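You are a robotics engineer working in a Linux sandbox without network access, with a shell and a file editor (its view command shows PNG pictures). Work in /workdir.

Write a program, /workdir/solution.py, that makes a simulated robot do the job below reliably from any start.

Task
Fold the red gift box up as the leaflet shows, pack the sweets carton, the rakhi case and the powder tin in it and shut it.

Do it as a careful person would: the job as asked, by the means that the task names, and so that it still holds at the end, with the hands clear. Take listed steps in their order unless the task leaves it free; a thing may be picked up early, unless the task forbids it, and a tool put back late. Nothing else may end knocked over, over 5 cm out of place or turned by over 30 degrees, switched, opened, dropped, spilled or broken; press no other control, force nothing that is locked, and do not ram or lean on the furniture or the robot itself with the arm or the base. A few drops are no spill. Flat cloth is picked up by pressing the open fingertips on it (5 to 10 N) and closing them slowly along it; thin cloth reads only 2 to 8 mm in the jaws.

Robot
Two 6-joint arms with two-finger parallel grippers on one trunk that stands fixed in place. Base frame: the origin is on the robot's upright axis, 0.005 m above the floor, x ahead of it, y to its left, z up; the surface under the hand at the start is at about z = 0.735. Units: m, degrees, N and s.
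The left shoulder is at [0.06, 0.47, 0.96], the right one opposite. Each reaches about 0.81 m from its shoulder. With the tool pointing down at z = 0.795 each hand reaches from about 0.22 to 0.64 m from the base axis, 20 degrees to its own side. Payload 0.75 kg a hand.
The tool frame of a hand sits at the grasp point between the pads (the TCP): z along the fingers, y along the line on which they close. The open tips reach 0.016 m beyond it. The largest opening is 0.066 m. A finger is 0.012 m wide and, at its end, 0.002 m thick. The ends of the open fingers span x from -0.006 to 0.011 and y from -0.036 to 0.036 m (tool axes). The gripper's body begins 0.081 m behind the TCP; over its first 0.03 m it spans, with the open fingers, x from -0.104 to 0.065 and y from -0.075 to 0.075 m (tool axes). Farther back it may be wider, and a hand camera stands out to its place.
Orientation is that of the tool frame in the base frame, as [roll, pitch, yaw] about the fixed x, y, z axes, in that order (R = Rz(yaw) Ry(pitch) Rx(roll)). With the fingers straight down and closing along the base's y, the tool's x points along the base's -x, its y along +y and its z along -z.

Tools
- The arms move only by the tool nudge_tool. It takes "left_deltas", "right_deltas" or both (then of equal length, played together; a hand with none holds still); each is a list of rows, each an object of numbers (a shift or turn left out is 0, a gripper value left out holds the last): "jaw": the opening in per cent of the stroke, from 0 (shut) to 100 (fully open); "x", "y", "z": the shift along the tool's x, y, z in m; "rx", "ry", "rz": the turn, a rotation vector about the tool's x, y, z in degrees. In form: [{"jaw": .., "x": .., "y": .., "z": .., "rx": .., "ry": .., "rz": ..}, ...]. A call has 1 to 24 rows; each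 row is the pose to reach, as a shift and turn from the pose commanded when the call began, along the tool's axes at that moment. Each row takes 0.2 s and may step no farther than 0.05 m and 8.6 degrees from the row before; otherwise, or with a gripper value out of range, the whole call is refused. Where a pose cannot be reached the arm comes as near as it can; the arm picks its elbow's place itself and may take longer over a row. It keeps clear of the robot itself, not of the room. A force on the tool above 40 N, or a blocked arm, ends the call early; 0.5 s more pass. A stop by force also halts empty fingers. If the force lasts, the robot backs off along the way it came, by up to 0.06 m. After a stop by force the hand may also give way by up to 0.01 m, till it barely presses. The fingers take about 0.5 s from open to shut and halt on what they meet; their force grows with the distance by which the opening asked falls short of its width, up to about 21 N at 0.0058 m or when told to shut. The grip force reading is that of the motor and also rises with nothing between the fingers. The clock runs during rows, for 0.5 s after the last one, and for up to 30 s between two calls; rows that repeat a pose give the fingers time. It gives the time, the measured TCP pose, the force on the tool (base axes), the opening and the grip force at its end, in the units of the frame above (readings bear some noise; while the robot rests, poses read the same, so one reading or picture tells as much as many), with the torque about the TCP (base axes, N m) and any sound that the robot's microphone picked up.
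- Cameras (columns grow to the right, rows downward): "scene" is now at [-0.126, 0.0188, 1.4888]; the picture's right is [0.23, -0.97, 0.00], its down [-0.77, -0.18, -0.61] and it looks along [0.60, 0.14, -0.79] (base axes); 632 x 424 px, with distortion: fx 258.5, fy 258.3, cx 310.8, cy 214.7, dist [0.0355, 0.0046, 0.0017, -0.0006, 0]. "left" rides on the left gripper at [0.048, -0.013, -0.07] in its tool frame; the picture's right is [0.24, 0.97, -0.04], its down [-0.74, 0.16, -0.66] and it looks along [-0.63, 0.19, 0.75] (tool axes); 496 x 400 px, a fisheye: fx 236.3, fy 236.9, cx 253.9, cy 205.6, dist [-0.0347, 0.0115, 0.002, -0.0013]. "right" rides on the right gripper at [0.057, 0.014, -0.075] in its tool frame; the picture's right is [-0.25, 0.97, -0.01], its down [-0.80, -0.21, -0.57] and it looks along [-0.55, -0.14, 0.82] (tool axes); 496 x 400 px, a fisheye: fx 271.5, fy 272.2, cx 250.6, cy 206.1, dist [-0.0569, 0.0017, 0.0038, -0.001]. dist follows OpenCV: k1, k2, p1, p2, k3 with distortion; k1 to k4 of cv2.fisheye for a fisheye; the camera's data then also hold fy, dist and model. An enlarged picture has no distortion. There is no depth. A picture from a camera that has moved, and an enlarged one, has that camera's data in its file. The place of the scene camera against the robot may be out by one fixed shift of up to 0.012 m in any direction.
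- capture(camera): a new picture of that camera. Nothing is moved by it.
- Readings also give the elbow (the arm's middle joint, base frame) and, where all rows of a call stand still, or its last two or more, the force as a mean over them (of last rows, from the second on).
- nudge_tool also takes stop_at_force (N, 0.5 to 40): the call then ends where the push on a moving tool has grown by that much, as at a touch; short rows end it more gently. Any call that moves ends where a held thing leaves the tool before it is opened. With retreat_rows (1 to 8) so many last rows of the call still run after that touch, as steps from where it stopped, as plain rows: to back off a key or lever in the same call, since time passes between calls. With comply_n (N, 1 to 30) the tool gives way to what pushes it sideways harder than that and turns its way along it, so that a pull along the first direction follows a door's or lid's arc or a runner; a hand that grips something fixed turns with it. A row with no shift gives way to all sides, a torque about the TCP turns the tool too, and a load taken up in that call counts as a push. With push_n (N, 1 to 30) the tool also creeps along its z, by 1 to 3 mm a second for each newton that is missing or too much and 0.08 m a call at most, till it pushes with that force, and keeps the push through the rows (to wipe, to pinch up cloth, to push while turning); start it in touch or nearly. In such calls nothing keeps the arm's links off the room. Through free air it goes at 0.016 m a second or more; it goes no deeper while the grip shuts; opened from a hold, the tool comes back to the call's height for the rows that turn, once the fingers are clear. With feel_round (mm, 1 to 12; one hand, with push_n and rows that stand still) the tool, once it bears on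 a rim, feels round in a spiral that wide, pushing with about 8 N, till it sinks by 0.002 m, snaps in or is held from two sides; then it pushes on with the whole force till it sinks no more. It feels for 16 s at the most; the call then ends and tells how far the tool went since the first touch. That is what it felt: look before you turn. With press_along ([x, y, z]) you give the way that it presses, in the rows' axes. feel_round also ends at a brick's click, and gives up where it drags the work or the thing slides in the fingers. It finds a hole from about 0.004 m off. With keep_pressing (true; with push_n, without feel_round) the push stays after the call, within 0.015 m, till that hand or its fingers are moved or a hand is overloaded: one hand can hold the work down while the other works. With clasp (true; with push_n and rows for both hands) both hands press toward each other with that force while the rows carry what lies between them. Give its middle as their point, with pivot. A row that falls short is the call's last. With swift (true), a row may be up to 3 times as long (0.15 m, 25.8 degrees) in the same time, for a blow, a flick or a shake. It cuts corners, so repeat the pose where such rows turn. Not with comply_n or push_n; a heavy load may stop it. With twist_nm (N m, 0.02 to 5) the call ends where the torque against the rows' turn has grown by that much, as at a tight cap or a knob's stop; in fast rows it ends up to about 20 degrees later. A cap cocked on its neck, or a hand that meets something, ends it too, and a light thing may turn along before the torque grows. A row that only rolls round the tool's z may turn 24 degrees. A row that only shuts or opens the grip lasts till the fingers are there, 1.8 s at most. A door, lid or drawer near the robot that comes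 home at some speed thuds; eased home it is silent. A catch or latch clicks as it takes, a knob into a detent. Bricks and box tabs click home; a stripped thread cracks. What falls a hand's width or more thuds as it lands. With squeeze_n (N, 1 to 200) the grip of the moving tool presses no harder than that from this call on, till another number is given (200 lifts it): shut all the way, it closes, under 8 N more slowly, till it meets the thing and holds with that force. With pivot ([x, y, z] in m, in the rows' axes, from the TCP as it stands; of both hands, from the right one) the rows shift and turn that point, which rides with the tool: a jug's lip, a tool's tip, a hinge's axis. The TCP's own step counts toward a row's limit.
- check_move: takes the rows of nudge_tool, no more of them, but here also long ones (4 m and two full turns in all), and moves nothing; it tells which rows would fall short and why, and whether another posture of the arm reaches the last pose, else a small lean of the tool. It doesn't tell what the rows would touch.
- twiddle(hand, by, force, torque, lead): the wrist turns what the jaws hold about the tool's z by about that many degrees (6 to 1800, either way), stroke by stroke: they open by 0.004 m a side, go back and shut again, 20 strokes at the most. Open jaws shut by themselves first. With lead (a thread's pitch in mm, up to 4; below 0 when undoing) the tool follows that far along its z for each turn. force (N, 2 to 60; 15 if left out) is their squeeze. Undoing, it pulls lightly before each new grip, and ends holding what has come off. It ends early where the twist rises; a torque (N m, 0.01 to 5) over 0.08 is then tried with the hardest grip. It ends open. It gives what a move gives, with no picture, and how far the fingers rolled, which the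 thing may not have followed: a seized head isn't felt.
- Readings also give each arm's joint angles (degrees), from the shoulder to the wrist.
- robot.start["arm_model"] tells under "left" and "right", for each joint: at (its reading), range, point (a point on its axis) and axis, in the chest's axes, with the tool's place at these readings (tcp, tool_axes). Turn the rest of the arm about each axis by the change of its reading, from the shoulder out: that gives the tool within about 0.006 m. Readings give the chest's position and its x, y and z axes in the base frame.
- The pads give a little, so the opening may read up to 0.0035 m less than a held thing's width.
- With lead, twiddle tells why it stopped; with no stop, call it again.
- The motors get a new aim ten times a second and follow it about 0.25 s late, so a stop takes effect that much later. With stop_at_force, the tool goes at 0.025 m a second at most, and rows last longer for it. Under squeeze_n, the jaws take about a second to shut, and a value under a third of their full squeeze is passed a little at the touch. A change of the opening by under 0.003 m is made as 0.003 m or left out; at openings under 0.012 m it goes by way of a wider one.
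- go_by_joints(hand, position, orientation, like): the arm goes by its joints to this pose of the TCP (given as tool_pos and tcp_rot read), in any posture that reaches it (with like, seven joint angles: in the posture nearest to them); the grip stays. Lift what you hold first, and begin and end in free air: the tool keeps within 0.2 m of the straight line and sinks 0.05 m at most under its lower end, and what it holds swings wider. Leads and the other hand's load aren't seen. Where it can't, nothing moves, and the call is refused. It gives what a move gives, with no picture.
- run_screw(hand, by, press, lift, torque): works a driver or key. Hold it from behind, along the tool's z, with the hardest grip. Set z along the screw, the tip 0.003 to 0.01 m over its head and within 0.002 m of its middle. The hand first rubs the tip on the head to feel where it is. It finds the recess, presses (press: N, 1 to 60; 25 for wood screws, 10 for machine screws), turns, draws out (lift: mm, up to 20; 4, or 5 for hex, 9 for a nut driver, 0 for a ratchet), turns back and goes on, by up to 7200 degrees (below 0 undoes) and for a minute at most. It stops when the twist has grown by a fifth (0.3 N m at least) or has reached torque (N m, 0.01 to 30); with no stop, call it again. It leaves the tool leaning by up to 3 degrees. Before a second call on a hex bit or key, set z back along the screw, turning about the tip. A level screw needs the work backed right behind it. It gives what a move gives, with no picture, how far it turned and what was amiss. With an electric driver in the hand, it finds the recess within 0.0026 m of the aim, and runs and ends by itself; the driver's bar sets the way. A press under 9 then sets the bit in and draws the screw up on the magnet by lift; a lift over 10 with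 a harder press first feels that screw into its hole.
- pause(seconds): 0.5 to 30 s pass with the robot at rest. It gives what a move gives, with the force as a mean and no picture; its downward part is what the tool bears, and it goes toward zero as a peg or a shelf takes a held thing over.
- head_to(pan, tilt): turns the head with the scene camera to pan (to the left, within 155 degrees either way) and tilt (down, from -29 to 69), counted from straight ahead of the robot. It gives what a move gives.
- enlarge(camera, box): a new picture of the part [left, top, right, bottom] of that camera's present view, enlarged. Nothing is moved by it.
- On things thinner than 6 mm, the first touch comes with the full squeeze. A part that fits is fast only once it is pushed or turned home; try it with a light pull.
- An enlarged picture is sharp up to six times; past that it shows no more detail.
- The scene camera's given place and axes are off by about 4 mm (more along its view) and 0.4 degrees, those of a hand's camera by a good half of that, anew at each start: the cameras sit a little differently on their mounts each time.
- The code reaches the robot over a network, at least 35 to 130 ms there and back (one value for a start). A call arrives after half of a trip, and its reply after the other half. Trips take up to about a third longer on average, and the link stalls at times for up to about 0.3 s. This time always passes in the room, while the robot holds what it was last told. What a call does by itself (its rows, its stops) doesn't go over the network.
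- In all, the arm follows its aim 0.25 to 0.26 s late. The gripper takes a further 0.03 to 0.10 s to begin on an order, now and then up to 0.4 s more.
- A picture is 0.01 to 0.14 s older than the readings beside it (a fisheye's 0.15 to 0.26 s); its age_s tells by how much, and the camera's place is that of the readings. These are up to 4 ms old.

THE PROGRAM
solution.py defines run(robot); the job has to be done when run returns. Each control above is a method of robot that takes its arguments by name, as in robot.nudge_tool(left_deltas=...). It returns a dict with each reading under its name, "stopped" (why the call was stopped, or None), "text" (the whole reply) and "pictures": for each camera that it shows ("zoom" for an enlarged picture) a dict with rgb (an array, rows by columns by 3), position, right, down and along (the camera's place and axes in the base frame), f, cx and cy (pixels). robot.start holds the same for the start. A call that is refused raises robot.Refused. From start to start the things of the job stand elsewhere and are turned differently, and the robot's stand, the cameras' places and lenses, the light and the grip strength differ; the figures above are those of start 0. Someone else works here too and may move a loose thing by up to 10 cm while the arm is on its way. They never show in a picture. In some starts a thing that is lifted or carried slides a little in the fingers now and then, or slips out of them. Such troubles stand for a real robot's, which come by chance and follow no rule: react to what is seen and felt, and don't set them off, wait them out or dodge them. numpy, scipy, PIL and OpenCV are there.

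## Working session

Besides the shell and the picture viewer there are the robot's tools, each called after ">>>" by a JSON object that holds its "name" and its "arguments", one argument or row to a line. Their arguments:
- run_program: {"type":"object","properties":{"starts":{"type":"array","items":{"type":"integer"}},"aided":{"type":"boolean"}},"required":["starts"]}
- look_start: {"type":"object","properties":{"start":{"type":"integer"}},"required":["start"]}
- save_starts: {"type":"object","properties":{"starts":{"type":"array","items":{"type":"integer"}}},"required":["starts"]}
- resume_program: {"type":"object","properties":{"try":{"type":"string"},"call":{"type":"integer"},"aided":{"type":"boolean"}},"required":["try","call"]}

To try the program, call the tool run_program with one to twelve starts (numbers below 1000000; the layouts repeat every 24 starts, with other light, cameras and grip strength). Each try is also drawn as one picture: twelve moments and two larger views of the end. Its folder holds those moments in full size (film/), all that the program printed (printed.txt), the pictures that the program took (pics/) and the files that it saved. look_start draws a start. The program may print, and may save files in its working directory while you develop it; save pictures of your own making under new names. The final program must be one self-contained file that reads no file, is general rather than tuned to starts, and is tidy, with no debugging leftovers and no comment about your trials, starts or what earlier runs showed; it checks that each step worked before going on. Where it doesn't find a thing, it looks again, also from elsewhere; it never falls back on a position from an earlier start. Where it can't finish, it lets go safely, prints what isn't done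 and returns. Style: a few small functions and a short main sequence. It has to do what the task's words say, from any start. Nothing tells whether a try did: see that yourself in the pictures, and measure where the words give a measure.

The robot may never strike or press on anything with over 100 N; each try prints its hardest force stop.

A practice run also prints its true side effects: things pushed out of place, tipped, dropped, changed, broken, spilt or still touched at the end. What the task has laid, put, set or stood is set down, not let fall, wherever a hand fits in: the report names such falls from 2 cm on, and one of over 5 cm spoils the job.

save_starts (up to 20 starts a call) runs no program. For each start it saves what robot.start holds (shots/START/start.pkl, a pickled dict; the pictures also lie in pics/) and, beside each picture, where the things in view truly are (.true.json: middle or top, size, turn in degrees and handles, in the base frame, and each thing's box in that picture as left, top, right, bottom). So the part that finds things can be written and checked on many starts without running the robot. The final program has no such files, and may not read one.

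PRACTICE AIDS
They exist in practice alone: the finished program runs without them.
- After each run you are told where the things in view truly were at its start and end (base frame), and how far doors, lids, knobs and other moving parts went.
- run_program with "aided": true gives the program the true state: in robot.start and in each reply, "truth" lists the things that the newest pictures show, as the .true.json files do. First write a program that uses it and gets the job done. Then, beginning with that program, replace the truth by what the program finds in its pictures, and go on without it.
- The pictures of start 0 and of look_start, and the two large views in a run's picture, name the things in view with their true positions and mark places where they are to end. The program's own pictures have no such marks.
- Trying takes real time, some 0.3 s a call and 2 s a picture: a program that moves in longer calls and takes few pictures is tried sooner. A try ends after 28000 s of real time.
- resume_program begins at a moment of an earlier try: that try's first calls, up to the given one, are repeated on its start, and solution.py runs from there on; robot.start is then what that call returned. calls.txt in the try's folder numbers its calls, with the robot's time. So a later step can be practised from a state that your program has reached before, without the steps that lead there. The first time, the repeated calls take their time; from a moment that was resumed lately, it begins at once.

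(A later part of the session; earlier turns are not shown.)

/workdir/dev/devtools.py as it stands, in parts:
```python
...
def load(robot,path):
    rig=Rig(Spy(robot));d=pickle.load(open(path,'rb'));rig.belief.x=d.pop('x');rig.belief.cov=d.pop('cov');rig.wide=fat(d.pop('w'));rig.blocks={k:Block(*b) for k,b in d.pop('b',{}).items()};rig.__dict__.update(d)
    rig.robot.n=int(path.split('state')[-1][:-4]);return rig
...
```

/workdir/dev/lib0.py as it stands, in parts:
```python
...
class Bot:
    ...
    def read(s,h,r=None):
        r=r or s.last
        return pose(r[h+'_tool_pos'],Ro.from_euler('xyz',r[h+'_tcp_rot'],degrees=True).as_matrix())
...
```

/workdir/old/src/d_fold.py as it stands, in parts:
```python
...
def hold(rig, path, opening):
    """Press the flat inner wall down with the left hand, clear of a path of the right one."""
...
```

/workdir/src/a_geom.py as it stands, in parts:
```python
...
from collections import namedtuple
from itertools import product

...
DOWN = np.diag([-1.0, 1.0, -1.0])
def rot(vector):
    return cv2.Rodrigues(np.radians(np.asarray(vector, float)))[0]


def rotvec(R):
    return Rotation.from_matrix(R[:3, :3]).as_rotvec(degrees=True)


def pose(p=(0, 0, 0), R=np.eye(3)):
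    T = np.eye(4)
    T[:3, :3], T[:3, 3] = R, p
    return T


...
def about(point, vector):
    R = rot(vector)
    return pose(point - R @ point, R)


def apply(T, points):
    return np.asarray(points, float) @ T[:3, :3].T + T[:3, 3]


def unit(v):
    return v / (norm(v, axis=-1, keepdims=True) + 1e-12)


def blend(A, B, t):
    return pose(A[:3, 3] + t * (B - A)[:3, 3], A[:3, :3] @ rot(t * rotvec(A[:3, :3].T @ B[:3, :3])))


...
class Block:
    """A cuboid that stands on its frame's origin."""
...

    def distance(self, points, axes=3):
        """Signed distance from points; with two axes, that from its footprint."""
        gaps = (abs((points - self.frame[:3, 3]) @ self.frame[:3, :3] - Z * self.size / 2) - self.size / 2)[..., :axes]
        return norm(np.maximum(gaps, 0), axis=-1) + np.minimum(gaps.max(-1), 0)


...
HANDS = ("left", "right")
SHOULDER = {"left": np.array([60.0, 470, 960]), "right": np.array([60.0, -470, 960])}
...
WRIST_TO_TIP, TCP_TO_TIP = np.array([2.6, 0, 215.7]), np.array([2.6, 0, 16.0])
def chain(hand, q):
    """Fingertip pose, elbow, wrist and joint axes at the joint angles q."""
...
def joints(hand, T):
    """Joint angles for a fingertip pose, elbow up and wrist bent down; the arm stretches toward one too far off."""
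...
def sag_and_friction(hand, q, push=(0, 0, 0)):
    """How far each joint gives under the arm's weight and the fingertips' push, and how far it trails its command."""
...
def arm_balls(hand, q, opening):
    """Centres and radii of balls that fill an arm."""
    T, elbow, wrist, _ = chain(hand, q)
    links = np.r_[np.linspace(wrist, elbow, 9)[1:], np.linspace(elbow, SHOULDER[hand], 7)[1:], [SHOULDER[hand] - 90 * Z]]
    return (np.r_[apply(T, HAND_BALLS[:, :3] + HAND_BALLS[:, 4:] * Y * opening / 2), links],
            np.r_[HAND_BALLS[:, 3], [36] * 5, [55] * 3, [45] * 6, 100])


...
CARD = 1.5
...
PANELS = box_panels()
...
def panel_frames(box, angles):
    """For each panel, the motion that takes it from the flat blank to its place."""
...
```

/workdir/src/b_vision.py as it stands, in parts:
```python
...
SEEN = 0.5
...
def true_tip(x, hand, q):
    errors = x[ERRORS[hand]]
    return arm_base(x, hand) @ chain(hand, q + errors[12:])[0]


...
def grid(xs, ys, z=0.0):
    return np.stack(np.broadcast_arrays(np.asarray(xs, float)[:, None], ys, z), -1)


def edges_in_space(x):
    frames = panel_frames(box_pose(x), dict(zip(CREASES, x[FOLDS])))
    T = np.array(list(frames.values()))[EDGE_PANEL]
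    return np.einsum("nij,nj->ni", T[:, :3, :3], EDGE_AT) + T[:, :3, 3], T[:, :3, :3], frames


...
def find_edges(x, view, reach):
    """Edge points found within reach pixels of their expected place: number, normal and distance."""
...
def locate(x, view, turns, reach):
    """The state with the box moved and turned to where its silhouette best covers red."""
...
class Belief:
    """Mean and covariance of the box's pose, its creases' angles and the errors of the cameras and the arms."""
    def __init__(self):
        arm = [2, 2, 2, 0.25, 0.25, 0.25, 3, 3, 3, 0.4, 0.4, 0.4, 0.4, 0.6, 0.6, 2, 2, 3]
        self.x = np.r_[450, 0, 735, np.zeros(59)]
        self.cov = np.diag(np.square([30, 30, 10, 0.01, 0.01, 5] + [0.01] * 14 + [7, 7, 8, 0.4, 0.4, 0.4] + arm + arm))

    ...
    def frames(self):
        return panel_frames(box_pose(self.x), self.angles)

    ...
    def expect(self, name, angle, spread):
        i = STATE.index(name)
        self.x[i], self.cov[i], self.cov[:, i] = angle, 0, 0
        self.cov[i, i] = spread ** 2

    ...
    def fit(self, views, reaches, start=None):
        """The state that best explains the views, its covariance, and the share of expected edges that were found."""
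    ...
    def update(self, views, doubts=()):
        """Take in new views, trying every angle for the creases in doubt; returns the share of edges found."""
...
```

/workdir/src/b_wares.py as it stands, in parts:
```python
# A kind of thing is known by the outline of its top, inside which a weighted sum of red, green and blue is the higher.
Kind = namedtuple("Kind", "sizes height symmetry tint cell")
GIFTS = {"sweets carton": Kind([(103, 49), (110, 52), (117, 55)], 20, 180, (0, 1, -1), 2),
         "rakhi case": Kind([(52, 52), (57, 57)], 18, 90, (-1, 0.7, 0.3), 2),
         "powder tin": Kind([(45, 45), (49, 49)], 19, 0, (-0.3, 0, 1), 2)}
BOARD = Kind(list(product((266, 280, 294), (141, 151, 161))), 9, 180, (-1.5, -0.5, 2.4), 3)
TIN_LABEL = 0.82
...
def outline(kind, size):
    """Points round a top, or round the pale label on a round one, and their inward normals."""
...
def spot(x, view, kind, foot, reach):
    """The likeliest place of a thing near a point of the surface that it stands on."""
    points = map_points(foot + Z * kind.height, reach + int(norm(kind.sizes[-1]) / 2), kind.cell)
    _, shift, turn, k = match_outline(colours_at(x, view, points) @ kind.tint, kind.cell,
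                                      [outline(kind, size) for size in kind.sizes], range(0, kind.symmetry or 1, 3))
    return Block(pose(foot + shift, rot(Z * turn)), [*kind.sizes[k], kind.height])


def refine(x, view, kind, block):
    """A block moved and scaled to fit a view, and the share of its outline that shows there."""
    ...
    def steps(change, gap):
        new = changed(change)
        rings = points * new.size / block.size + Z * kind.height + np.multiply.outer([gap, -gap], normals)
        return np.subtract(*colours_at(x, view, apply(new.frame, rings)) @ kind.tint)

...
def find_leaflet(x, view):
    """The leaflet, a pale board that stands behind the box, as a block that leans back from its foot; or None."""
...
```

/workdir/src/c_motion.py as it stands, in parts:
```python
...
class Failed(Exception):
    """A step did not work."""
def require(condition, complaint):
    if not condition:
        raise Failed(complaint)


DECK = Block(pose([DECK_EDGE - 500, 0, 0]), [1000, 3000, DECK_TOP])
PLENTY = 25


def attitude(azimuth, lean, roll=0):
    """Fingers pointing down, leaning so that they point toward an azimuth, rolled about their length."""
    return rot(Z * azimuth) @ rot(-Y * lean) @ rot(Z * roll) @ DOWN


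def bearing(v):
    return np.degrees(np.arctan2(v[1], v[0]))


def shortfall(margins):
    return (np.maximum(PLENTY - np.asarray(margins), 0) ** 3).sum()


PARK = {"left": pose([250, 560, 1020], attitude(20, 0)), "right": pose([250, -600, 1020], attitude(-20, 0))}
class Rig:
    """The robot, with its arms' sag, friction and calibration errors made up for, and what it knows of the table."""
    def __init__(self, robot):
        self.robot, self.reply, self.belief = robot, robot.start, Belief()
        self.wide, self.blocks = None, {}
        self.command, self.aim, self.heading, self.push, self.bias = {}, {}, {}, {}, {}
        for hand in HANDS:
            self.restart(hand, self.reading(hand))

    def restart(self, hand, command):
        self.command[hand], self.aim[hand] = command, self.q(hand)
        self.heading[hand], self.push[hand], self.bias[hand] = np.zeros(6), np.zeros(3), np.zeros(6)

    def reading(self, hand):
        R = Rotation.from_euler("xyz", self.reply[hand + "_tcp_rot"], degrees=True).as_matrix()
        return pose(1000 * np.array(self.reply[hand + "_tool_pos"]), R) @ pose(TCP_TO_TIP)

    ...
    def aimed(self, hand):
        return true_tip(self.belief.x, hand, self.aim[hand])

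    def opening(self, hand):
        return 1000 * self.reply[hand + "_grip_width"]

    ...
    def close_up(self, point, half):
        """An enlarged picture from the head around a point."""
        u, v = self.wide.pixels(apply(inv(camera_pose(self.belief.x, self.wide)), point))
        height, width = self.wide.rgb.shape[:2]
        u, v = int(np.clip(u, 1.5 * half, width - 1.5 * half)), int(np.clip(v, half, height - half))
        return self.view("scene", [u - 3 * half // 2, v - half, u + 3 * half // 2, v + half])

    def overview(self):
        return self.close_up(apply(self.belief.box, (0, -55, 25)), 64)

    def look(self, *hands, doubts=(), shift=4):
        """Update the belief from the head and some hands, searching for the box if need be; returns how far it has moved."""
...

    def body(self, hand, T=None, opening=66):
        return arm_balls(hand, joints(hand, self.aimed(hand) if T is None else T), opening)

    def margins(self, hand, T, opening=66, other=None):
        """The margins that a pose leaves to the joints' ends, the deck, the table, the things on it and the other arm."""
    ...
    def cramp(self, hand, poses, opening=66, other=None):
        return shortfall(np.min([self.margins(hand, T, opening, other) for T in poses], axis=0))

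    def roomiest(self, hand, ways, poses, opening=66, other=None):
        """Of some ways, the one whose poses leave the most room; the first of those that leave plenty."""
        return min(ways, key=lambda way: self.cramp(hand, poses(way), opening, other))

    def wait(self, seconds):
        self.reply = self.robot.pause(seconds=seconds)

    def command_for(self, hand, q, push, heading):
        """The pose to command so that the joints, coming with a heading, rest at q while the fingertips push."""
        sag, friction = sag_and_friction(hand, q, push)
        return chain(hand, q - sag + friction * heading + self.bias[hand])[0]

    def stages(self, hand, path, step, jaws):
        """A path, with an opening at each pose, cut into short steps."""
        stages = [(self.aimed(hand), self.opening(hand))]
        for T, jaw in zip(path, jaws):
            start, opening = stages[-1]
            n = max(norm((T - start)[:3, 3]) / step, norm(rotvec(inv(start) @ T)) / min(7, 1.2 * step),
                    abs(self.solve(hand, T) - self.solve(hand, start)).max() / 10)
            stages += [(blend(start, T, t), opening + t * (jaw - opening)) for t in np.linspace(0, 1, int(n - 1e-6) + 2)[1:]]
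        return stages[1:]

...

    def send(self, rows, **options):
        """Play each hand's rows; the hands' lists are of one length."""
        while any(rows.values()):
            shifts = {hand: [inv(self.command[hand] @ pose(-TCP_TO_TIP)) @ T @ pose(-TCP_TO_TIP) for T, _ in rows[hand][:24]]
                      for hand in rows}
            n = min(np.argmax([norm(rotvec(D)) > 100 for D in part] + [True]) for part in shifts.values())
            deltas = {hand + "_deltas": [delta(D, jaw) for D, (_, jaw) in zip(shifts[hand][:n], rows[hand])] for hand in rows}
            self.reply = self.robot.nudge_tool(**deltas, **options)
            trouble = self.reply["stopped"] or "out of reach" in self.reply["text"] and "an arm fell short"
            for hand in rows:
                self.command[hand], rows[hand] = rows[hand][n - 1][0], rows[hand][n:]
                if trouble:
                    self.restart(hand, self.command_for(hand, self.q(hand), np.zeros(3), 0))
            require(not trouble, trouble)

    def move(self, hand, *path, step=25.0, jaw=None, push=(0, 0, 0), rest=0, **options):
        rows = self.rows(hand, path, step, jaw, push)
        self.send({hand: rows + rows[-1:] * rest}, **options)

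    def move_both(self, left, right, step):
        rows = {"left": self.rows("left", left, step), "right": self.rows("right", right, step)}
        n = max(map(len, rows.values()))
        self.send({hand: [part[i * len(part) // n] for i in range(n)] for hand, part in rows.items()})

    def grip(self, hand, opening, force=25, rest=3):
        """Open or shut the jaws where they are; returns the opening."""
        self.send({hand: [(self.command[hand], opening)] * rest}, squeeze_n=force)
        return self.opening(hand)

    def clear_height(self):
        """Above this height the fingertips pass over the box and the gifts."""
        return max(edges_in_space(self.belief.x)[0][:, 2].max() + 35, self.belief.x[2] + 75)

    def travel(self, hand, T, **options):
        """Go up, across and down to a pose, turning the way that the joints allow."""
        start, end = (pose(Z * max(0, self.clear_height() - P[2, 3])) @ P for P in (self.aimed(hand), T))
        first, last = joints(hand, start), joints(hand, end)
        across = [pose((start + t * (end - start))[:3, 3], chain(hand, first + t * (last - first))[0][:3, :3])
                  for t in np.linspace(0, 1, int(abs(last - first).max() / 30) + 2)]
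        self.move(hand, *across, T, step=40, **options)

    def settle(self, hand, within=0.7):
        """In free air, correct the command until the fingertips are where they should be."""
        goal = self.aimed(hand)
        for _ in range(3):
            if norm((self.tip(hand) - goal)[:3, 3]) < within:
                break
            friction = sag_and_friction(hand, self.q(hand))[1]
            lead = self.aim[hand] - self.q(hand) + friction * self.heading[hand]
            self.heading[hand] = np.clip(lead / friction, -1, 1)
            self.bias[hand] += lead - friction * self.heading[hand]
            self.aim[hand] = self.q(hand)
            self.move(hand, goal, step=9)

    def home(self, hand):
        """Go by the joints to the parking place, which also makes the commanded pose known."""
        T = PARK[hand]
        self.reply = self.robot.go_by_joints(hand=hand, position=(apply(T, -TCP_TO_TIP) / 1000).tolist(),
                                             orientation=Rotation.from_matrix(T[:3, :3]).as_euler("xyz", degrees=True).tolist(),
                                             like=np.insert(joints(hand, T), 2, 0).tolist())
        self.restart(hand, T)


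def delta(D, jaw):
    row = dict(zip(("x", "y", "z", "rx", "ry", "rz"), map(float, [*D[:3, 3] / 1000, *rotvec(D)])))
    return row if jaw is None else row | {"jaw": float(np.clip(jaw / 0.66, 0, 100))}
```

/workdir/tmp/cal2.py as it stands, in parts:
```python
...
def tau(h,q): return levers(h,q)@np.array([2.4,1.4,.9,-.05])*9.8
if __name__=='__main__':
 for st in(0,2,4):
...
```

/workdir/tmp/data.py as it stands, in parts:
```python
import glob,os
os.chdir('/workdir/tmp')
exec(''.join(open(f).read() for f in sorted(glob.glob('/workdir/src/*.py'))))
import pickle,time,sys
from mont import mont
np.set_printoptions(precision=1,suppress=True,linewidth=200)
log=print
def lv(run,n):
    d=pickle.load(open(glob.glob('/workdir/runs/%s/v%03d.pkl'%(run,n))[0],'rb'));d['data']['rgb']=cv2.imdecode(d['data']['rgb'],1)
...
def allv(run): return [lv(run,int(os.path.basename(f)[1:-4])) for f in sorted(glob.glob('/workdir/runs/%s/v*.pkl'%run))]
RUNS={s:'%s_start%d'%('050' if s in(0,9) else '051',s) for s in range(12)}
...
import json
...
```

```bash
cd /workdir; python3 - <<'E'
p='src/b_vision.py';s=open(p).read()
s=s.replace("0.4, 0.6, 0.6, 2, 2, 3]","0.5, 0.6, 0.6, 3, 2.5, 3]")
open(p,'w').write(s)
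p='src/c_motion.py';s=open(p).read()
s=s.replace("PLENTY = 25\n","PLENTY = 25\nFLIPS = np.eye(4), pose(R=rot(180 * Z))\n")
s=s.replace("self.wide, self.blocks = None, {}","self.wide, self.table, self.blocks = None, None, {}")
s=s.replace('''    def roomiest(self, hand, ways, poses, opening=66, other=None):
        """Of some ways, the one whose poses leave the most room; the first of those that leave plenty."""
        return min(ways, key=lambda way: self.cramp(hand, poses(way), opening, other))
''','''    def on_table(self, points):
        """How far points lie, at the least, inside the ground that is known to be table."""
        return min(cv2.pointPolygonTest(self.table, (float(x), float(y)), True) for x, y, _ in points)
''')
s=s.replace('''"""A path, with an opening at each pose, cut into short steps."""''','''"""A path, with an opening at each pose, cut into short steps; the hand stays the way round that it is."""''')
s=s.replace('''            start, opening = stages[-1]
''','''            start, opening = stages[-1]
            T = max((T @ flip for flip in FLIPS), key=lambda P: np.vdot(start[:3, :3], P[:3, :3]))
''')
s=s.replace('''    def body(self, hand, T=None, opening=66):
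        return arm_balls(hand, joints(hand, self.aimed(hand) if T is None else T), opening)
''','''    def other_arm(self, hand, poses=()):
        """Balls that fill the arm which is not this hand's, where it is and at some poses to come."""
        other = HANDS[hand == "left"]
        balls = [arm_balls(other, joints(other, T), self.opening(other)) for T in [self.aimed(other), *poses]]
        return [np.concatenate(part) for part in zip(*balls)]
''')
s=s.replace('''    def move(self, hand, *path, step=25.0, jaw=None, push=(0, 0, 0), rest=0, **options):
        rows = self.rows(hand, path, step, jaw, push)
        self.send({hand: rows + rows[-1:] * rest}, **options)

    def move_both(self, left, right, step):
        rows = {"left": self.rows("left", left, step), "right": self.rows("right", right, step)}
        n = max(map(len, rows.values()))
        self.send({hand: [part[i * len(part) // n] for i in range(n)] for hand, part in rows.items()})
''','''    def move(self, hand, *path, step=25.0, jaw=None, squeeze=25, push=(0, 0, 0), rest=0):
        rows = self.rows(hand, path, step, jaw, push)
        self.send(hand, rows + rows[-1:] * rest, **({} if jaw is None else {"squeeze_n": squeeze}))
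''')
i=s.index('    def send(');j=s.index('    def move(')
s=s[:i]+'''    def send(self, hand, rows, **options):
        while rows:
            shifts = [inv(self.command[hand] @ pose(-TCP_TO_TIP)) @ T @ pose(-TCP_TO_TIP) for T, _ in rows[:24]]
            n = np.argmax([norm(rotvec(D)) > 100 for D in shifts] + [True])
            self.reply = self.robot.nudge_tool(**{hand + "_deltas": [delta(D, jaw) for D, (_, jaw) in zip(shifts[:n], rows)]}, **options)
            self.command[hand], rows = rows[n - 1][0], rows[n:]
            if self.reply["stopped"] or "out of reach" in self.reply["text"]:
                self.restart(hand, self.command_for(hand, self.q(hand), np.zeros(3), 0))
                raise Failed(self.reply["stopped"] or f"the {hand} arm fell short")

'''+s[j:]
s=s.replace('''    def grip(self, hand, opening, force=25, rest=3):''','''    def grip(self, hand, opening, squeeze=25):''').replace("self.send({hand: [(self.command[hand], opening)] * rest}, squeeze_n=force)","self.send(hand, [(self.command[hand], opening)] * 3, squeeze_n=squeeze)")
s=s.replace('''    def home(self, hand):''','''    def withdraw(self, hand, distance=50):
        self.move(hand, self.aimed(hand) @ pose(-distance * Z), rest=1)

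    def park(self, hand):
        if norm((self.aimed(hand) - PARK[hand])[:3, 3]) > 60:
            self.travel(hand, PARK[hand])

    def home(self, hand):''')
open(p,'w').write(s)
E
cat > src/d_survey.py <<'E'

# ---------------------------------------------------------------- getting to know the table

LOOKOUTS = {"right": [((0, -60, 150), 0, 0, -45), ((20, 30, 90), 0, 0, -125), ((0, -30, 70), 80, 30, -165), ((20, -150, 80), 0, 0, -20),
                      ((0, -200, 110), 60, 45, -80), ((-30, -30, 70), -90, 30, 150), ((0, 20, 70), 0, 0, 125), ((0, -60, 60), 0, 25, 0)],
            "left": [((-20, 140, 150), 0, 15, 40), ((0, 80, 90), 0, 25, 0), ((-50, 100, 90), -45, 45, 40), ((-30, 120, 100), 0, 15, 110),
                     ((-30, 100, 90), 50, 35, 10), ((-30, 120, 100), 0, 15, -100), ((-50, 100, 100), -20, 45, -80)]}


def find_blank(rig):
    """Park the arms and find the flat blank and the leaflet from the head."""
    for hand in HANDS:
        rig.home(hand)
    for pan in (-5, -30, 20):
        rig.reply, rig.belief = rig.robot.head_to(pan=pan, tilt=54), Belief()
        rig.wide = rig.view("scene")
        rig.belief.x = locate(rig.belief.x, rig.wide, range(-180, 180, 4), 500)
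        if rig.belief.update([rig.overview()]) > SEEN and (leaflet := find_leaflet(rig.belief.x, rig.wide)):
            rig.blocks = {"leaflet": leaflet}
            return
    raise Failed("the flat box and its leaflet aren't in sight")


def lookout(rig, hand, point, turn, lean, roll):
    """A pose over the blank, drawn toward the arm's own ground as far as need be."""
    point = apply(rig.belief.box, point)
    inward = unit((SHOULDER[hand] - point) * [1, 1, 0])
    poses = [pose(point + inward * nearer + X * aside, attitude(bearing(-inward) + turn, lean, roll * share))
             for nearer, aside, share in product(range(0, 200, 30), (0, 40, -40), (1, 0.8))]
    return min(poses, key=lambda T: rig.cramp(hand, [T]) + 30 * norm(T[:3, 3] - point))


def calibrate(rig, hand):
    """Learn an arm's errors from its camera's pictures of the box."""
    belief, views = rig.belief, []
    x = belief.x
    for place in LOOKOUTS[hand]:
        rig.travel(hand, lookout(rig, hand, *place), jaw=66, rest=2)
        views.append(rig.view(hand))
        x, cov, share = belief.fit(views, (40, 30, 20, 10, 5, 3, 2)[min(len(views), 3) - 1:], x)
    rig.park(hand)
    _, _, miss, expected = find_edges(belief.x, rig.overview(), 3)
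    require((abs(miss) < 1).sum() > SEEN * len(expected), "the box was moved")
    require(share > SEEN, f"the {hand} hand's camera doesn't see the box")
    belief.x, belief.cov = x, cov


def ground(rig, point, name):
    """The point under another at which a gift would stand: on the table, the board or another gift."""
    tops = [block.frame[2, 3] + block.size[2] for other, block in rig.blocks.items()
            if other not in (name, "leaflet") and block.distance(point, 2) < 0]
    return np.array([*point[:2], max(tops, default=rig.belief.x[2])])


def sight(rig, name, view, point, reach):
    """Search a view for a gift around a point and note its place; returns whether it is there."""
    block = spot(rig.belief.x, view, GIFTS[name], point, reach)
    foot = ground(rig, block.frame[:3, 3], name) if "board" in rig.blocks else point
    if abs(foot[2] - point[2]) > 2:
        block = spot(rig.belief.x, view, GIFTS[name], foot, 30)
    block, share = refine(rig.belief.x, view, GIFTS[name], block)
    if share > GIFTS[name].enough:
        rig.blocks[name] = block
    return share > GIFTS[name].enough


def find_gift(rig, name):
    """Find a gift from the head: where it was, else where it seems to be, else all over the table."""
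    def places():
        if name in rig.blocks:
            yield rig.blocks[name].frame[:3, 3]
        for hand in HANDS:
            rig.park(hand)
        middle = np.array([450, 0, rig.belief.x[2] + BOARD.height])
        yield spot(rig.belief.x, rig.view("scene"), GIFTS[name], middle, 450).frame[:3, 3]
        for point in middle + grid((-100, 120), (120, -120, 360, -360)).reshape(-1, 3):
            yield spot(rig.belief.x, rig.close_up(point, 60), GIFTS[name], point, 130).frame[:3, 3]

    require(any(sight(rig, name, rig.close_up(point, 36), point, 40) for point in places()), f"the {name} isn't in sight")
    return rig.blocks[name]


def survey(rig):
    """Find the box, calibrate the right arm on it, and find the other things; between them all there is table."""
    find_blank(rig)
    calibrate(rig, "right")
    x = rig.belief.x
    middle = np.mean([find_gift(rig, name).frame[:3, 3] for name in GIFTS], axis=0) - Z * BOARD.height
    view = rig.close_up(middle, 64)
    board, share = refine(x, view, BOARD, spot(x, view, BOARD, middle, 90))
    require(share > BOARD.enough, "the board under the gifts isn't in sight")
    rig.blocks |= {"board": board, "leaflet": find_leaflet(x, rig.wide) or rig.blocks["leaflet"]}
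    points = np.r_[edges_in_space(x)[0], board.footprint(), rig.blocks["leaflet"].footprint()]
    rig.table = cv2.convexHull(np.float32(points[:, :2]))

E
python3 - <<'E'
p='src/b_wares.py';s=open(p).read()
s=s.replace('tint cell")','tint cell enough")').replace("(0, 1, -1), 2)","(0, 1, -1), 2, 0.6)").replace("0.3), 2)","0.3), 2, 0.6)").replace("0, 1), 2)","0, 1), 2, 0.8)").replace("2.4), 3)","2.4), 3, 0.45)")
open(p,'w').write(s)
p='src/a_geom.py';s=open(p).read()
s=s.replace('''    def distance(self, points, axes=3):''','''    def footprint(self):
        return apply(self.frame, list(product((-0.5, 0.5), (-0.5, 0.5), [0])) * self.size)

    def distance(self, points, axes=3):''')
open(p,'w').write(s)
E
cat > src/e_work.py <<'E'

# ---------------------------------------------------------------- working on the box, with poses in its frame

# What a hand has to do: any one of some ways, each a list of poses, taken either way round.
Need = namedtuple("Need", "hand opening ways")
SIDES = {"far side": pose((91, 0, CARD / 2), rot(-90 * Z)), "near side": pose((-91, 0, CARD / 2), rot(90 * Z))}
DWELL = 7


def folded(angles):
    return panel_frames(np.eye(4), angles)


def raised(T, height):
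    return pose(Z * height) @ T


def astride(point, opening=0, tilt=0):
    """Jaws that close along y, tilted about x, with the fingertip of lesser y on a point (the other for a negative opening)."""
    return pose(point, rot(X * tilt)) @ pose(Y * opening / 2, DOWN)


def choose(rig, need, boxes, other=None):
    """The way that leaves the most room with the box at some poses: its cramp and its poses."""
    ways = [[T @ flip for T in way] for way in need.ways for flip in FLIPS]
    cramps = [rig.cramp(need.hand, [box @ T for box in boxes for T in way], need.opening, other) for way in ways]
    return min(cramps), ways[np.argmin(cramps)]


def best_way(rig, need, beside=()):
    """The poses of the way that leaves the most room, also to the other hand at some poses."""
    box = rig.belief.box
    return choose(rig, need, [box], rig.other_arm(need.hand, [box @ T for T in beside]))[1]


def follow(rig, hand, *path, push=(0, 0, 0), **options):
    box = rig.belief.box
    rig.move(hand, *[box @ T for T in path], push=box[:3, :3] @ push, **options)


def approach(rig, hand, T, jaw):
    """Go to a pose in free air, and make sure from there that the box is still in its place."""
    rig.travel(hand, rig.belief.box @ T, jaw=jaw, rest=1)
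    require(rig.look(hand) < 15, "the box was moved")


def press(rig, need, force, beside=()):
    """Hold the box down; returns the hand's pose."""
    T = best_way(rig, need, beside)[0]
    approach(rig, need.hand, raised(T, 60), need.opening)
    follow(rig, need.hand, raised(T, 12))
    rig.settle(need.hand, 1.2)
    follow(rig, need.hand, T, step=4, push=-force * Z)
    return T


def side_grip(rig, name, y=0):
    """The pose for pinching a side that stands."""
    return pose(Y * y) @ SIDES[name] @ pose(R=rot(X * (rig.belief.angles[name] - 90))) @ astride(25 * Z)


def slide(rig, goal, grips):
    """Pinch a side and slide the box to another pose."""
    rig.park("left")
    grip = choose(rig, grips, [rig.belief.box, goal])[1][0]
    approach(rig, "right", raised(grip, 55), 36)
    follow(rig, "right", grip, step=15)
    rig.grip("right", 0)
    start = rig.belief.box
    rig.belief.x[[0, 1, 5]] = *goal[:2, 3], bearing(goal[:3, 0])
    rig.move("right", *[blend(start, goal, t) @ raised(grip, 2) for t in np.linspace(0, 1, 5)], goal @ grip, step=10)
    rig.grip("right", 30)
    rig.withdraw("right", 70)
    rig.look("right", shift=10)


def make_room(rig, *needs):
    """If the hands would be cramped where the box is, and a side stands to take it by, slide it to a better place."""
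    belief = rig.belief
    grips = Need("right", 36, [[side_grip(rig, name)] for name in SIDES if belief.angles[name] > 65])
    points = apply(inv(belief.box), edges_in_space(belief.x)[0][::3])
    borne = np.r_[PANELS["floor"][1], [(0, -200, 0), (0, points[:, 1].max(), 0)]]

    def clearances(box):
        return np.array([block.distance(apply(box, points)).min() + 10 for block in [DECK, *rig.blocks.values()]]
                        + [rig.on_table(apply(box, borne)) + PLENTY])

    def moved(change):
        return belief.box @ pose([*change[:2], 0], rot(Z * change[2] / 3))

    def cost(change):
        lacking = np.maximum(PLENTY - clearances(belief.box), 0)
        passing = np.min([clearances(moved(t * change)) + (1 - t) * lacking for t in (1 / 3, 2 / 3, 1)], axis=0)
        return 3 * shortfall(passing) + 10 * norm(change) + sum(choose(rig, need, [moved(change)])[0] for need in [grips, *needs])

    for _ in range(3 if grips.ways else 0):
        start = min(np.array(list(product((0, -70, 50), (0, -60, 60), (0, -60, 60)))), key=cost)
        best = minimize(cost, start, method="Nelder-Mead", options={"initial_simplex": start + 25 * np.eye(4, 3), "maxfev": 70})
        if best.fun > 0.7 * cost(np.zeros(3)) - 1500:
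            return
        slide(rig, moved(best.x), grips)


def ramp(start, end, n=12):
    """States of the creases on the way from one to another."""
    return [start | {name: start[name] + t * (end[name] - start[name]) for name in end} for t in np.linspace(0, 1, n)]


def crease(rig, hand, name, grip, peak, rest):
    """Carry a pinched panel until its creases are overbent, let them take a set, bring it back to about that and let go."""
    angles = rig.belief.angles
    for key in rest:
        rig.belief.expect(key, rest[key], 8)
    follow(rig, hand, *[folded(state)[name] @ grip for state in ramp(angles, peak)], step=10)
    rig.wait(DWELL)
    follow(rig, hand, *[folded(state)[name] @ grip for state in ramp(angles | peak, rest, 6)], step=12)
    rig.grip(hand, 26)
    rig.withdraw(hand, 60)


def bending(rig, name, grips, peak):
    states = ramp(rig.belief.angles, peak, 5)
    return Need("right", 20, [[folded(state)[name] @ grip for state in states] for grip in grips])


def bend(rig, name, grips, peak, rest):
    """Pinch a panel that stands free at one of some grips, given on the flat blank, and crease it."""
    def panel():
        return folded(rig.belief.angles)[name]

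    grip = inv(panel()) @ best_way(rig, bending(rig, name, grips, peak))[0]
    approach(rig, "right", panel() @ grip @ pose(-55 * Z), 32)
    follow(rig, "right", panel() @ grip @ pose(-35 * Z), panel() @ grip, step=15)
    rig.grip("right", 0, 10)
    crease(rig, "right", name, grip, peak, rest)
    rig.look("right", doubts=[name])

E
cat > src/f_fold.py <<'E'

# ---------------------------------------------------------------- folding

WALL = 52


def rocking(name, tilt, opening=66, height=0):
    """Jaws astride a flat side, with the inner fingertip on the floor."""
    return SIDES[name] @ astride((0, -7, CARD / 2 + height), opening, tilt)


def sweeping(name, angle, radius, below=0):
    """Open jaws with the outer fingertip under a side."""
    return SIDES[name] @ astride(rot(X * angle) @ Y * radius - Z * below, -66)


def lift_edge(rig, name, angle):
    """Pinch between a side's edge and the floor and rock the hand, so that the side stays part way up."""
    def span(more):
        return 7 + WALL * np.cos(np.radians(angle + more))

    wide, down = min(66, span(5) + 6), -22 * Z
    rig.belief.expect(name, 0.5 * angle + 15, 10)
    follow(rig, "right", rocking(name, -1.9, wide, 12), jaw=wide)
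    follow(rig, "right", rocking(name, -1.9, wide, 5), step=5)
    rig.settle("right")
    follow(rig, "right", rocking(name, -1.9, wide), step=3, push=down)
    follow(rig, "right", rocking(name, -1.9, span(5)), step=3, push=down, jaw=span(25) - 7, squeeze=7, rest=4)
    follow(rig, "right", rocking(name, 14, span(5)), step=1.5, push=down)
    follow(rig, "right", rocking(name, 40, span(17) - 2), step=3, push=down)
    rig.wait(4)
    follow(rig, "right", rocking(name, 40, wide), step=3, push=down, jaw=[wide], squeeze=7)
    follow(rig, "right", rocking(name, 40, wide, 25))


def push_over(rig, name, start):
    """Sweep a half raised side past upright with the outer finger, and let its crease take a set."""
    under = min(18, WALL * np.sin(np.radians(start)) - 3)
    rig.belief.expect(name, 85, 6)
    follow(rig, "right", sweeping(name, start, WALL + 8, -30), sweeping(name, start, WALL + 8, under + 3), step=15)
    path = [sweeping(name, angle, WALL - 1, np.interp(angle, (start, 90), (under, 9))) for angle in np.linspace(start, 90, 7)]
    follow(rig, "right", *path, *[sweeping(name, angle, WALL - 9) for angle in np.linspace(100, 150, 5)], step=9)
    rig.wait(DWELL)
    follow(rig, "right", sweeping(name, 110, WALL - 9), sweeping(name, 80, WALL - 7), sweeping(name, 78, WALL + 30), step=15)


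def raise_sides(rig):
    needs = {name: Need("right", 66, [[rocking(name, 0), rocking(name, 40), sweeping(name, 150, WALL - 9)]]) for name in SIDES}
    for name in sorted(SIDES, key=lambda name: choose(rig, needs[name], [rig.belief.box])[0]):
        for _ in range(8):
            if rig.belief.angles[name] < 20:
                make_room(rig, needs[name])
            approach(rig, "right", raised(best_way(rig, needs[name])[0], 45 + rig.belief.angles[name] / 2), 66)
            angle = max(0, rig.belief.angles[name])
            if angle > 72:
                break
            (lift_edge if angle < 22 else push_over)(rig, name, angle)
        require(angle > 72, f"the {name} doesn't stay up")


def ear_grips(name):
    side, end = np.sign(PANELS[name][1][2, :2])
    return [pose((122 * side, 118 * end, CARD / 2), np.c_[side * Y, -Z, -side * X] @ rot(Y * lean * side * end)) for lean in (20, 0)]


def ear_needs(rig, end):
    return {name: bending(rig, name, ear_grips(name), {name: 145}) for name in (f"far {end} ear", f"near {end} ear")}


def turn_ears(rig, end, hold):
    """Turn the two ears at one end in, to a little under a right angle, while the left hand holds the box."""
    needs = ear_needs(rig, end)
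    make_room(rig, hold._replace(ways=hold.ways[:3]), *needs.values())
    rig.park("right")
    press(rig, hold, 14, [raised(T, height) for need in needs.values() for T in best_way(rig, need) for height in (0, 55)])
    for name in needs:
        side = PANELS[name][0]
        for peak in 143, 152, 160:
            if rig.belief.angles[name] < 74:
                bend(rig, name, ear_grips(name), {name: peak, side: 90}, {name: 85, side: rig.belief.angles[side]})
        require(74 <= rig.belief.angles[name], f"the {name} doesn't stay in")
    rig.park("left")


def front_point(front, slope, radius, below=0, x=-50):
    """A point of the inner wall, which has some slope, when the front wall is raised by an angle."""
    return np.array([x, 74.5, CARD / 2]) + rot(X * front) @ Y * 57 + rot(X * slope) @ [0, radius, -below]


def rolled(angle):
    return about(91 * X, Y * angle)


ROLL = 28
ON_INNER_WALL = Need("left", 0, [[pose((x, 168, CARD), attitude(azimuth, lean, roll))]
                                 for x, lean, azimuth, roll in product((0, -65, 65), (30, 18), (-75, -100, -50), (0, 90, 45))])
TAKING_INNER_WALL = Need("left", 56, [[rolled(ROLL) @ astride((-50, 160, 3), 0, -58), astride(front_point(0, 50, 29), 0, -40),
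                                       astride(front_point(70, 50, 29), 0, -40)]])
ON_FLOOR = Need("right", 66, [[astride((x, -105, CARD), 66)] for x in (-35, -15)])


def lifting(rig):
    return Need("right", 36, [[rolled(angle) @ side_grip(rig, "near side", -20) for angle in (0, ROLL)]])


def bring_in_left(rig):
    """Bring the box to where both hands can work on its front, and calibrate the left arm there."""
    make_room(rig, TAKING_INNER_WALL, ON_FLOOR, lifting(rig), *ear_needs(rig, "front").values())
    rig.park("right")
    calibrate(rig, "left")


def take_inner_wall(rig):
    """The right hand lifts the box by its near side, so that the left one can pinch the inner wall and set the box down by it."""
    belief, grip = rig.belief, best_way(rig, lifting(rig))[0]
    approach(rig, "right", raised(grip, 55), 36)
    follow(rig, "right", grip, step=15)
    rig.grip("right", 0)
    follow(rig, "right", *[rolled(angle) @ grip for angle in np.linspace(0, ROLL, 5)], step=10)
    try:
        beneath = best_way(rig, TAKING_INNER_WALL)[0]
        rig.travel("left", belief.box @ pose(60 * Y) @ beneath, jaw=56)
        follow(rig, "left", beneath, step=15)
        follow(rig, "left", rolled(ROLL) @ astride((-50, 157, 12), 0, -58), step=5, jaw=[22])
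        require(rig.grip("left", 0, 14) > 0.4, "the left hand missed the inner wall")
    except Failed:
        follow(rig, "left", pose((0, 60, 30)) @ inv(belief.box) @ rig.aimed("left"), jaw=50)
        follow(rig, "right", rolled(ROLL / 2) @ grip, grip, step=10)
        raise
    rig.grip("right", 30)
    rig.withdraw("right", 50)
    follow(rig, "left", rolled(ROLL / 2) @ astride(front_point(0, 45, 29), 0, -45), astride(front_point(0, 50, 29), 0, -40), step=8)
    for name, angle in ("front", 2), ("rim", 2), ("inner", 45):
        belief.expect(name, angle, 2)
    rig.look(shift=10)


def raise_front(rig):
    """Carry the front wall up by the inner wall, so that it stays part way up."""
    if rig.belief.angles["front"] < 24:
        make_room(rig, TAKING_INNER_WALL, ON_FLOOR, lifting(rig))
        take_inner_wall(rig)
        press(rig, ON_FLOOR, 20)
        x = (inv(rig.belief.box) @ rig.aimed("left"))[0, 3]
        crease(rig, "left", "inner", astride((x, 160.4, CARD / 2), 0, -90),
               {"front": 72, "rim": 0, "inner": -22}, {"front": 40, "rim": 0, "inner": 8})
        rig.look("left", doubts=["front"])
    require(rig.belief.angles["front"] >= 24, "the front wall doesn't stay up")


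def curling(front, slope, radius):
    """Pose and opening with the upper fingertip behind the inner wall and the lower one outside the front wall."""
    point = front_point(front, slope, radius, 1, -55)
    opening = max(30, (77.5 - point[1]) / np.cos(np.radians(40)))
    return astride(point, opening, -40), opening


def on_rim(x, lean, cant=0, pitch=0):
    """Shut fingers that lie aslant on the front wall's rim, with the box pitched up on its front edge."""
    rim = np.array([x, 75.25, 0]) + rot(-X * pitch) @ Z * 53.5
    return about(rim, rot(-X * lean) @ Y * cant) @ astride(rim + [0, -15, -4.5], 0, -lean)


CURL = [curling(*stage) for stage in ((55, 75, 30), (72, 100, 40), (83, 130, 42), (85, 160, 38), (86, 180, 34))]
ROLLING = Need("left", 44, [[T for T, _ in CURL[::2]]])
CLAMPING = Need("right", 34, [[astride((56, 45, z), 34) for z in (95, 14)]])
ON_CREST = Need("left", 0, [[raised(on_rim(-55, 48, cant), 2)] for cant in (0, 15, -15)])
ON_RIM = Need("left", 0, [[on_rim(x, 52, cant)] for x in (-20, -45) for cant in (0, 15, -15)])


def latch(rig):
    """With the rolled wall pinched and pressed down, ease the pinch until the tabs spring into their slots."""
    crest = press(rig, ON_CREST, 10)
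    for opening, force in (7.5, 26), (8.1, 28), (6.9, 30), (8.7, 30), (7.5, 34), (8.1, 34):
        follow(rig, "left", crest, step=4, push=-force * Z, rest=3)
        if "click" not in rig.heard:
            rig.grip("right", opening)
        if rig.heard.count("click") > 1:
            return
        follow(rig, "left", crest, step=4, push=-6 * Z, rest=2)
        rig.grip("right", 0)
    require("click" in rig.heard, "the inner wall's tabs don't click home")


def lock_front(rig):
    """Push the front wall up, roll the inner wall over the ears and click its tabs home."""
    belief = rig.belief
    raise_front(rig)
    make_room(rig, ROLLING, ON_FLOOR, CLAMPING, ON_CREST)
    if not norm(rig.push["right"]):
        press(rig, ON_FLOOR, 20)
    clamp = best_way(rig, CLAMPING, [CURL[-1][0]])
    start = best_way(rig, ROLLING, clamp)[0]
    approach(rig, "left", pose((0, 70, -20)) @ start, 30)
    follow(rig, "left", astride((-55, 190, 50), 30, -40), astride((-55, 150, 50), 30, -40), step=9)
    follow(rig, "left", *[T for T, _ in CURL], jaw=[opening for _, opening in CURL], step=7)
    rig.travel("right", belief.box @ clamp[0], jaw=34)
    rig.settle("right", 1.2)
    rig.heard = ""
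    follow(rig, "right", astride((56, 45, 25), 34), step=6)
    follow(rig, "left", pose((0, 5, 10)) @ CURL[-1][0], pose((0, 50, 50)) @ CURL[-1][0])
    rig.grip("right", 13)
    follow(rig, "right", clamp[1], step=4)
    rig.grip("right", 0)
    belief.x[:3] = apply(belief.box, -10 * Y)
    for name, angle in TRAY.items():
        belief.expect(name, angle, 1)
    latch(rig)
    rig.park("left")
    rig.grip("right", 26)
    rig.withdraw("right", 90)
    rig.look("right", doubts=["front"])
    require(belief.angles["front"] > 84, "the front wall sprang open")


TRAY = {name: 89.7 for name in ("front", "rim", "inner", *SIDES, "far front ear", "near front ear")}
FLAP_GRIP = pose((0, -293, CARD / 2), attitude(90, 90, -90))
PITCH = 18
LID_PEAK = {"back": 90, "lid": 30, "flap": 0}
TAKING_FLAP = Need("right", 50, [[pose((0, -290, 85), attitude(90, 55, -90)), folded({"back": 50, "lid": 17})["flap"] @ FLAP_GRIP,
                                  folded(LID_PEAK)["flap"] @ FLAP_GRIP]])
WING_GRIPS = {name: [pose((122 * s, -234, CARD / 2), attitude(90 + s * lean, 90, 90)) for lean in (20, 35)]
              for name, s in (("far wing", 1), ("near wing", -1))}


def wing_needs(rig):
    angles = {"back": 37, "lid": 16}
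    return [Need("right", 20, [[folded(angles | {name: angle})[name] @ grip for angle in (0, 70, 146)] for grip in grips])
            for name, grips in WING_GRIPS.items()]


def raise_back(rig):
    """The left hand tips the tray on its front edge, so that the right one can pinch the flap and raise the back wall by it."""
    def pitch(*angles):
        for angle in angles:
            shift = (on_rim(0, 0, 0, angle) - on_rim(0, 0))[:3, 3]
            follow(rig, "left", pose(shift) @ rim, step=3, push=rot(-X * (max(angle, 3) - 3)) @ Z * -15)

    belief = rig.belief
    if belief.angles["back"] < 24:
        make_room(rig, ON_RIM, TAKING_FLAP, *wing_needs(rig))
        rig.travel("right", belief.box @ pose((0, -80, 45)) @ best_way(rig, TAKING_FLAP)[0], jaw=50)
        rim = press(rig, ON_RIM, 15)
        pitch(PITCH / 3, PITCH * 2 / 3, PITCH)
        for name, angle in ("pitch", PITCH - 2), ("back", -3), ("lid", -1), ("flap", -1), ("far wing", 0), ("near wing", 0):
            belief.expect(name, angle + belief.angles.get(name, 0), 3)
        rig.look("right")
        R = attitude(90, 55, -90)
        end = apply(inv(belief.box) @ belief.frames["flap"], (0, -313.3, CARD / 2))
        belief.expect("pitch", 0, 0.01)
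        require(end[2] > 45, "the tray didn't tip")
        follow(rig, "right", pose(end - 25 * R[:, 2], R), pose(end + 20 * R[:, 2], R), step=15)
        rig.grip("right", 0, 12)
        for name, angle in ("back", 25), ("lid", 8), ("flap", 5):
            belief.expect(name, angle, 3)
        follow(rig, "right", folded(belief.angles)["flap"] @ FLAP_GRIP, step=12)
        pitch(PITCH / 2, 0)
        crease(rig, "right", "flap", FLAP_GRIP, LID_PEAK, {"back": 42, "lid": 17, "flap": 0})
        rig.look("right", doubts=["back"])
    require(belief.angles["back"] >= 24, "the back wall doesn't stay up")


def crease_lid(rig):
    """Fold the lid's wings and its flap in."""
    belief = rig.belief
    raise_back(rig)
    for name, enough in [("far wing", 78), ("near wing", 78), ("flap", 52)]:
        for more in 0, 8, 16:
            if belief.angles[name] < enough:
                if not norm(rig.push["left"]):
                    make_room(rig, ON_RIM, *wing_needs(rig))
                    press(rig, ON_RIM, 15)
                lid = {key: belief.angles[key] for key in ("back", "lid")}
                if name == "flap":
                    bend(rig, name, [pose((20, -298, CARD / 2), attitude(90, 90, 90))],
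                         {key: angle - 4 for key, angle in lid.items()} | {name: 108 + more}, lid | {name: 63})
                else:
                    bend(rig, name, WING_GRIPS[name], {name: 147 + more}, lid | {name: 87})
        require(belief.angles[name] >= enough, f"the {name} doesn't stay in")
    rig.park("left")


def tucking(back, lid, flap, x=50):
    """Open jaws that span the lid's corner, one fingertip on the flap and the other finger on the lid."""
    point = apply(folded({"back": back, "lid": lid, "flap": flap})["flap"], (x, -296, 0))
    return astride(point, -58, min(50, 180 - back - lid - np.degrees(np.arcsin(27 * np.sin(np.radians(flap)) / 58))))


def on_lid(lid, tilt):
    return astride(apply(folded({"back": 90, "lid": lid})["lid"], (50, -212, 0)), 58, tilt)


TIP_ON_RIM = Need("left", 0, [[pose((-55, 70, 53.5), attitude(azimuth, lean, 90))] for azimuth in (-65, -45) for lean in (36, 45)])
SHUTTING = Need("right", 58, [[tucking(37, 16, 60), tucking(72, 32, 65), tucking(89, 60, 100), tucking(89, 78, 106), on_lid(90, 0)]])


def shut(rig):
    """Carry the lid over by its corner, so that the wings slip in; bend the flap in behind the front wall; push the lid down."""
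    belief = rig.belief
    crease_lid(rig)
    make_room(rig, TIP_ON_RIM, SHUTTING)
    way = best_way(rig, SHUTTING, TIP_ON_RIM.ways[0])
    approach(rig, "right", way[0] @ pose(-70 * Z), 58)
    rim = press(rig, TIP_ON_RIM, 12, way)
    back, lid, flap = (belief.angles[name] for name in ("back", "lid", "flap"))
    stages = [(54, 24, flap + 5), (72, 32, flap + 5), (82, 37, flap + 3), (89, 42, flap + 3), (90, 50, flap + 5),
              (90, 55, 85), (89, 60, 100), (88, 65, 112), (88, 71, 112), (88, 75, 112), (89, 78, 106)]
    follow(rig, "right", tucking(back, lid, flap) @ pose(-40 * Z))
    follow(rig, "right", tucking(back, lid, flap), *[tucking(*stage) for stage in stages], on_lid(78, 15), step=8)
    follow(rig, "left", raised(rim, 7), pose((-30, 60, 47)) @ rim)
    follow(rig, "right", on_lid(90, 0), step=5, rest=3)
    for name in "back", "lid", "flap", *WING_GRIPS, "far back ear", "near back ear":
        belief.expect(name, 90, 3)
    rig.withdraw("right", 90)
    rig.park("left")
    rig.look("right", doubts=["lid", "flap", *WING_GRIPS])
    angles = belief.angles
    require(angles["back"] + angles["lid"] > 176, "the lid doesn't stay down")
    require(all(angles[name] > 75 for name in ["flap", *WING_GRIPS]), "the flap or a wing is outside")

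E
cat > src/g_pack.py <<'E'

# ---------------------------------------------------------------- packing

SLOTS = {"sweets carton": (0, -34, CARD), "rakhi case": (-30, 29, CARD), "powder tin": (36, 28, CARD)}
FINGER_GAP = 4


def obstacles(rig, name):
    """The box's standing panels and the other gifts, as blocks."""
    panels = [Block(T @ pose((corners.min(0) + corners.max(0)) / 2), np.ptp(corners, axis=0))
              for T, (parent, corners) in zip(rig.belief.frames.values(), PANELS.values()) if parent]
    return panels + [rig.blocks[other] for other in GIFTS if other != name]


def turns(name):
    return [pose(R=rot(Z * angle)) for angle in range(0, 360, GIFTS[name].symmetry or 45)]


def holds(rig, name, frame):
    """For each hand and lean, the roomiest pose that holds a gift at a place: its cramp, and the pose."""
    blocks, opening, best = obstacles(rig, name), min(66, rig.blocks[name].size[1] + 2 * FINGER_GAP), {}
    for hand, lean in product(HANDS, (0, 12, -12, 25, -25, 40, -40)):
        options = []
        for turn in turns(name):
            T = frame @ turn @ pose(Z * (4 + abs(lean) / 15), attitude(0, lean))
            centres, radii = arm_balls(hand, joints(hand, T), opening)
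            room = min((block.distance(centres) - radii).min() for block in blocks)
            options.append((rig.cramp(hand, [T, raised(T, 65)]) + shortfall(3 * room + 8) + 20 * abs(lean), T))
        best[hand, lean] = min(options, key=lambda option: option[0])
    return best


def transfer(starts, ends):
    """The best hold to carry a gift with from one place to another: cramp, hand and the poses at both."""
    key = min(starts, key=lambda key: starts[key][0] + ends[key][0])
    return starts[key][0] + ends[key][0], key[0], starts[key][1], ends[key][1]


def free_places(rig, name):
    """Some places for a gift, wholly on the board or wholly on the table, that are in easy reach of both hands."""
    size, board, places = rig.blocks[name].size, rig.blocks["board"], []
    blocks = obstacles(rig, name) + [rig.blocks["leaflet"]]
    rim = outline(GIFTS["rakhi case"], size)[0][::4]
    for point, yaw in product(grid(range(260, 560, 20), np.arange(-220, 200, 20)).reshape(-1, 3), range(0, GIFTS[name].symmetry or 1, 45)):
        frame = pose(ground(rig, point, name), rot(Z * yaw))
        points = apply(frame, rim)
        edge = board.distance(points, 2)
        if (edge.max() < 0 or edge.min() > 14) and rig.on_table(points[::4]) > 0:
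            room = min(block.distance(points + 12 * Z).min() for block in blocks)
            stretch = max(norm((point - SHOULDER[hand])[:2]) - reach for hand, reach in (("right", 540), ("left", 620)))
            places += [(max(stretch, 0) - 3 * min(room, 35), frame)] * bool(room > 12)
    chosen = []
    for _, frame in sorted(places, key=lambda place: place[0]):
        if all(norm((frame - other)[:3, 3]) + norm(rotvec(inv(frame) @ other)) > 50 for other in chosen):
            chosen.append(frame)
    return chosen[:6]


def plan_transfer(rig, name, slot):
    """The next move of a gift: straight into its slot if that is easy, else to a place from which it is."""
    starts, ends = holds(rig, name, rig.blocks[name].frame), holds(rig, name, slot)
    plans = [transfer(starts, ends)]
    if plans[0][0] > min(cramp for cramp, _ in ends.values()) + 4000:
        for between in (holds(rig, name, frame) for frame in free_places(rig, name)):
            cramp, *move = transfer(starts, between)
            plans.append((cramp + transfer(between, ends)[0] + 2500, *move))
    return min(plans, key=lambda plan: plan[0])[1:]


def carry(rig, name, hand, end):
    """Carry a gift to a pose of the hand, no higher than it has to be to pass over what lies on the way."""
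    start, radius = rig.aimed(hand), norm(rig.blocks[name].size[:2]) / 2 + 25
    path, edges = rig.across(hand, start, end, 20), edges_in_space(rig.belief.x)[0]
    walls = edges[edges[:, 2] < rig.belief.x[2] + WALL + 5]
    for T in path:
        T[2, 3] = walls[norm(walls[:, :2] - T[:2, 3], axis=1) < radius, 2].max(initial=rig.belief.x[2] + 28) + 19
    rig.move(hand, *path, step=21)
    rig.settle(hand, 1.2)
    rig.move(hand, raised(end, 8), step=12)
    rig.move(hand, raised(end, -1), step=3)


def move_gift(rig, name, hand, start, end):
    """Pick a gift up, after a close look at it, and set it down elsewhere."""
    seen = rig.blocks[name]
    rig.park(HANDS[hand == "left"])
    rig.travel(hand, raised(start @ pose(-50 * Z), 25), jaw=66, rest=2)
    require(sight(rig, name, rig.view(hand), seen.frame[:3, 3], 16), f"the {name} was moved")
    frame = max((rig.blocks[name].frame @ turn for turn in turns(name)), key=lambda T: np.vdot(T[:3, :3], seen.frame[:3, :3]))
    frame[2, 3] = seen.frame[2, 3]
    start, width = frame @ inv(seen.frame) @ start, seen.size[1]
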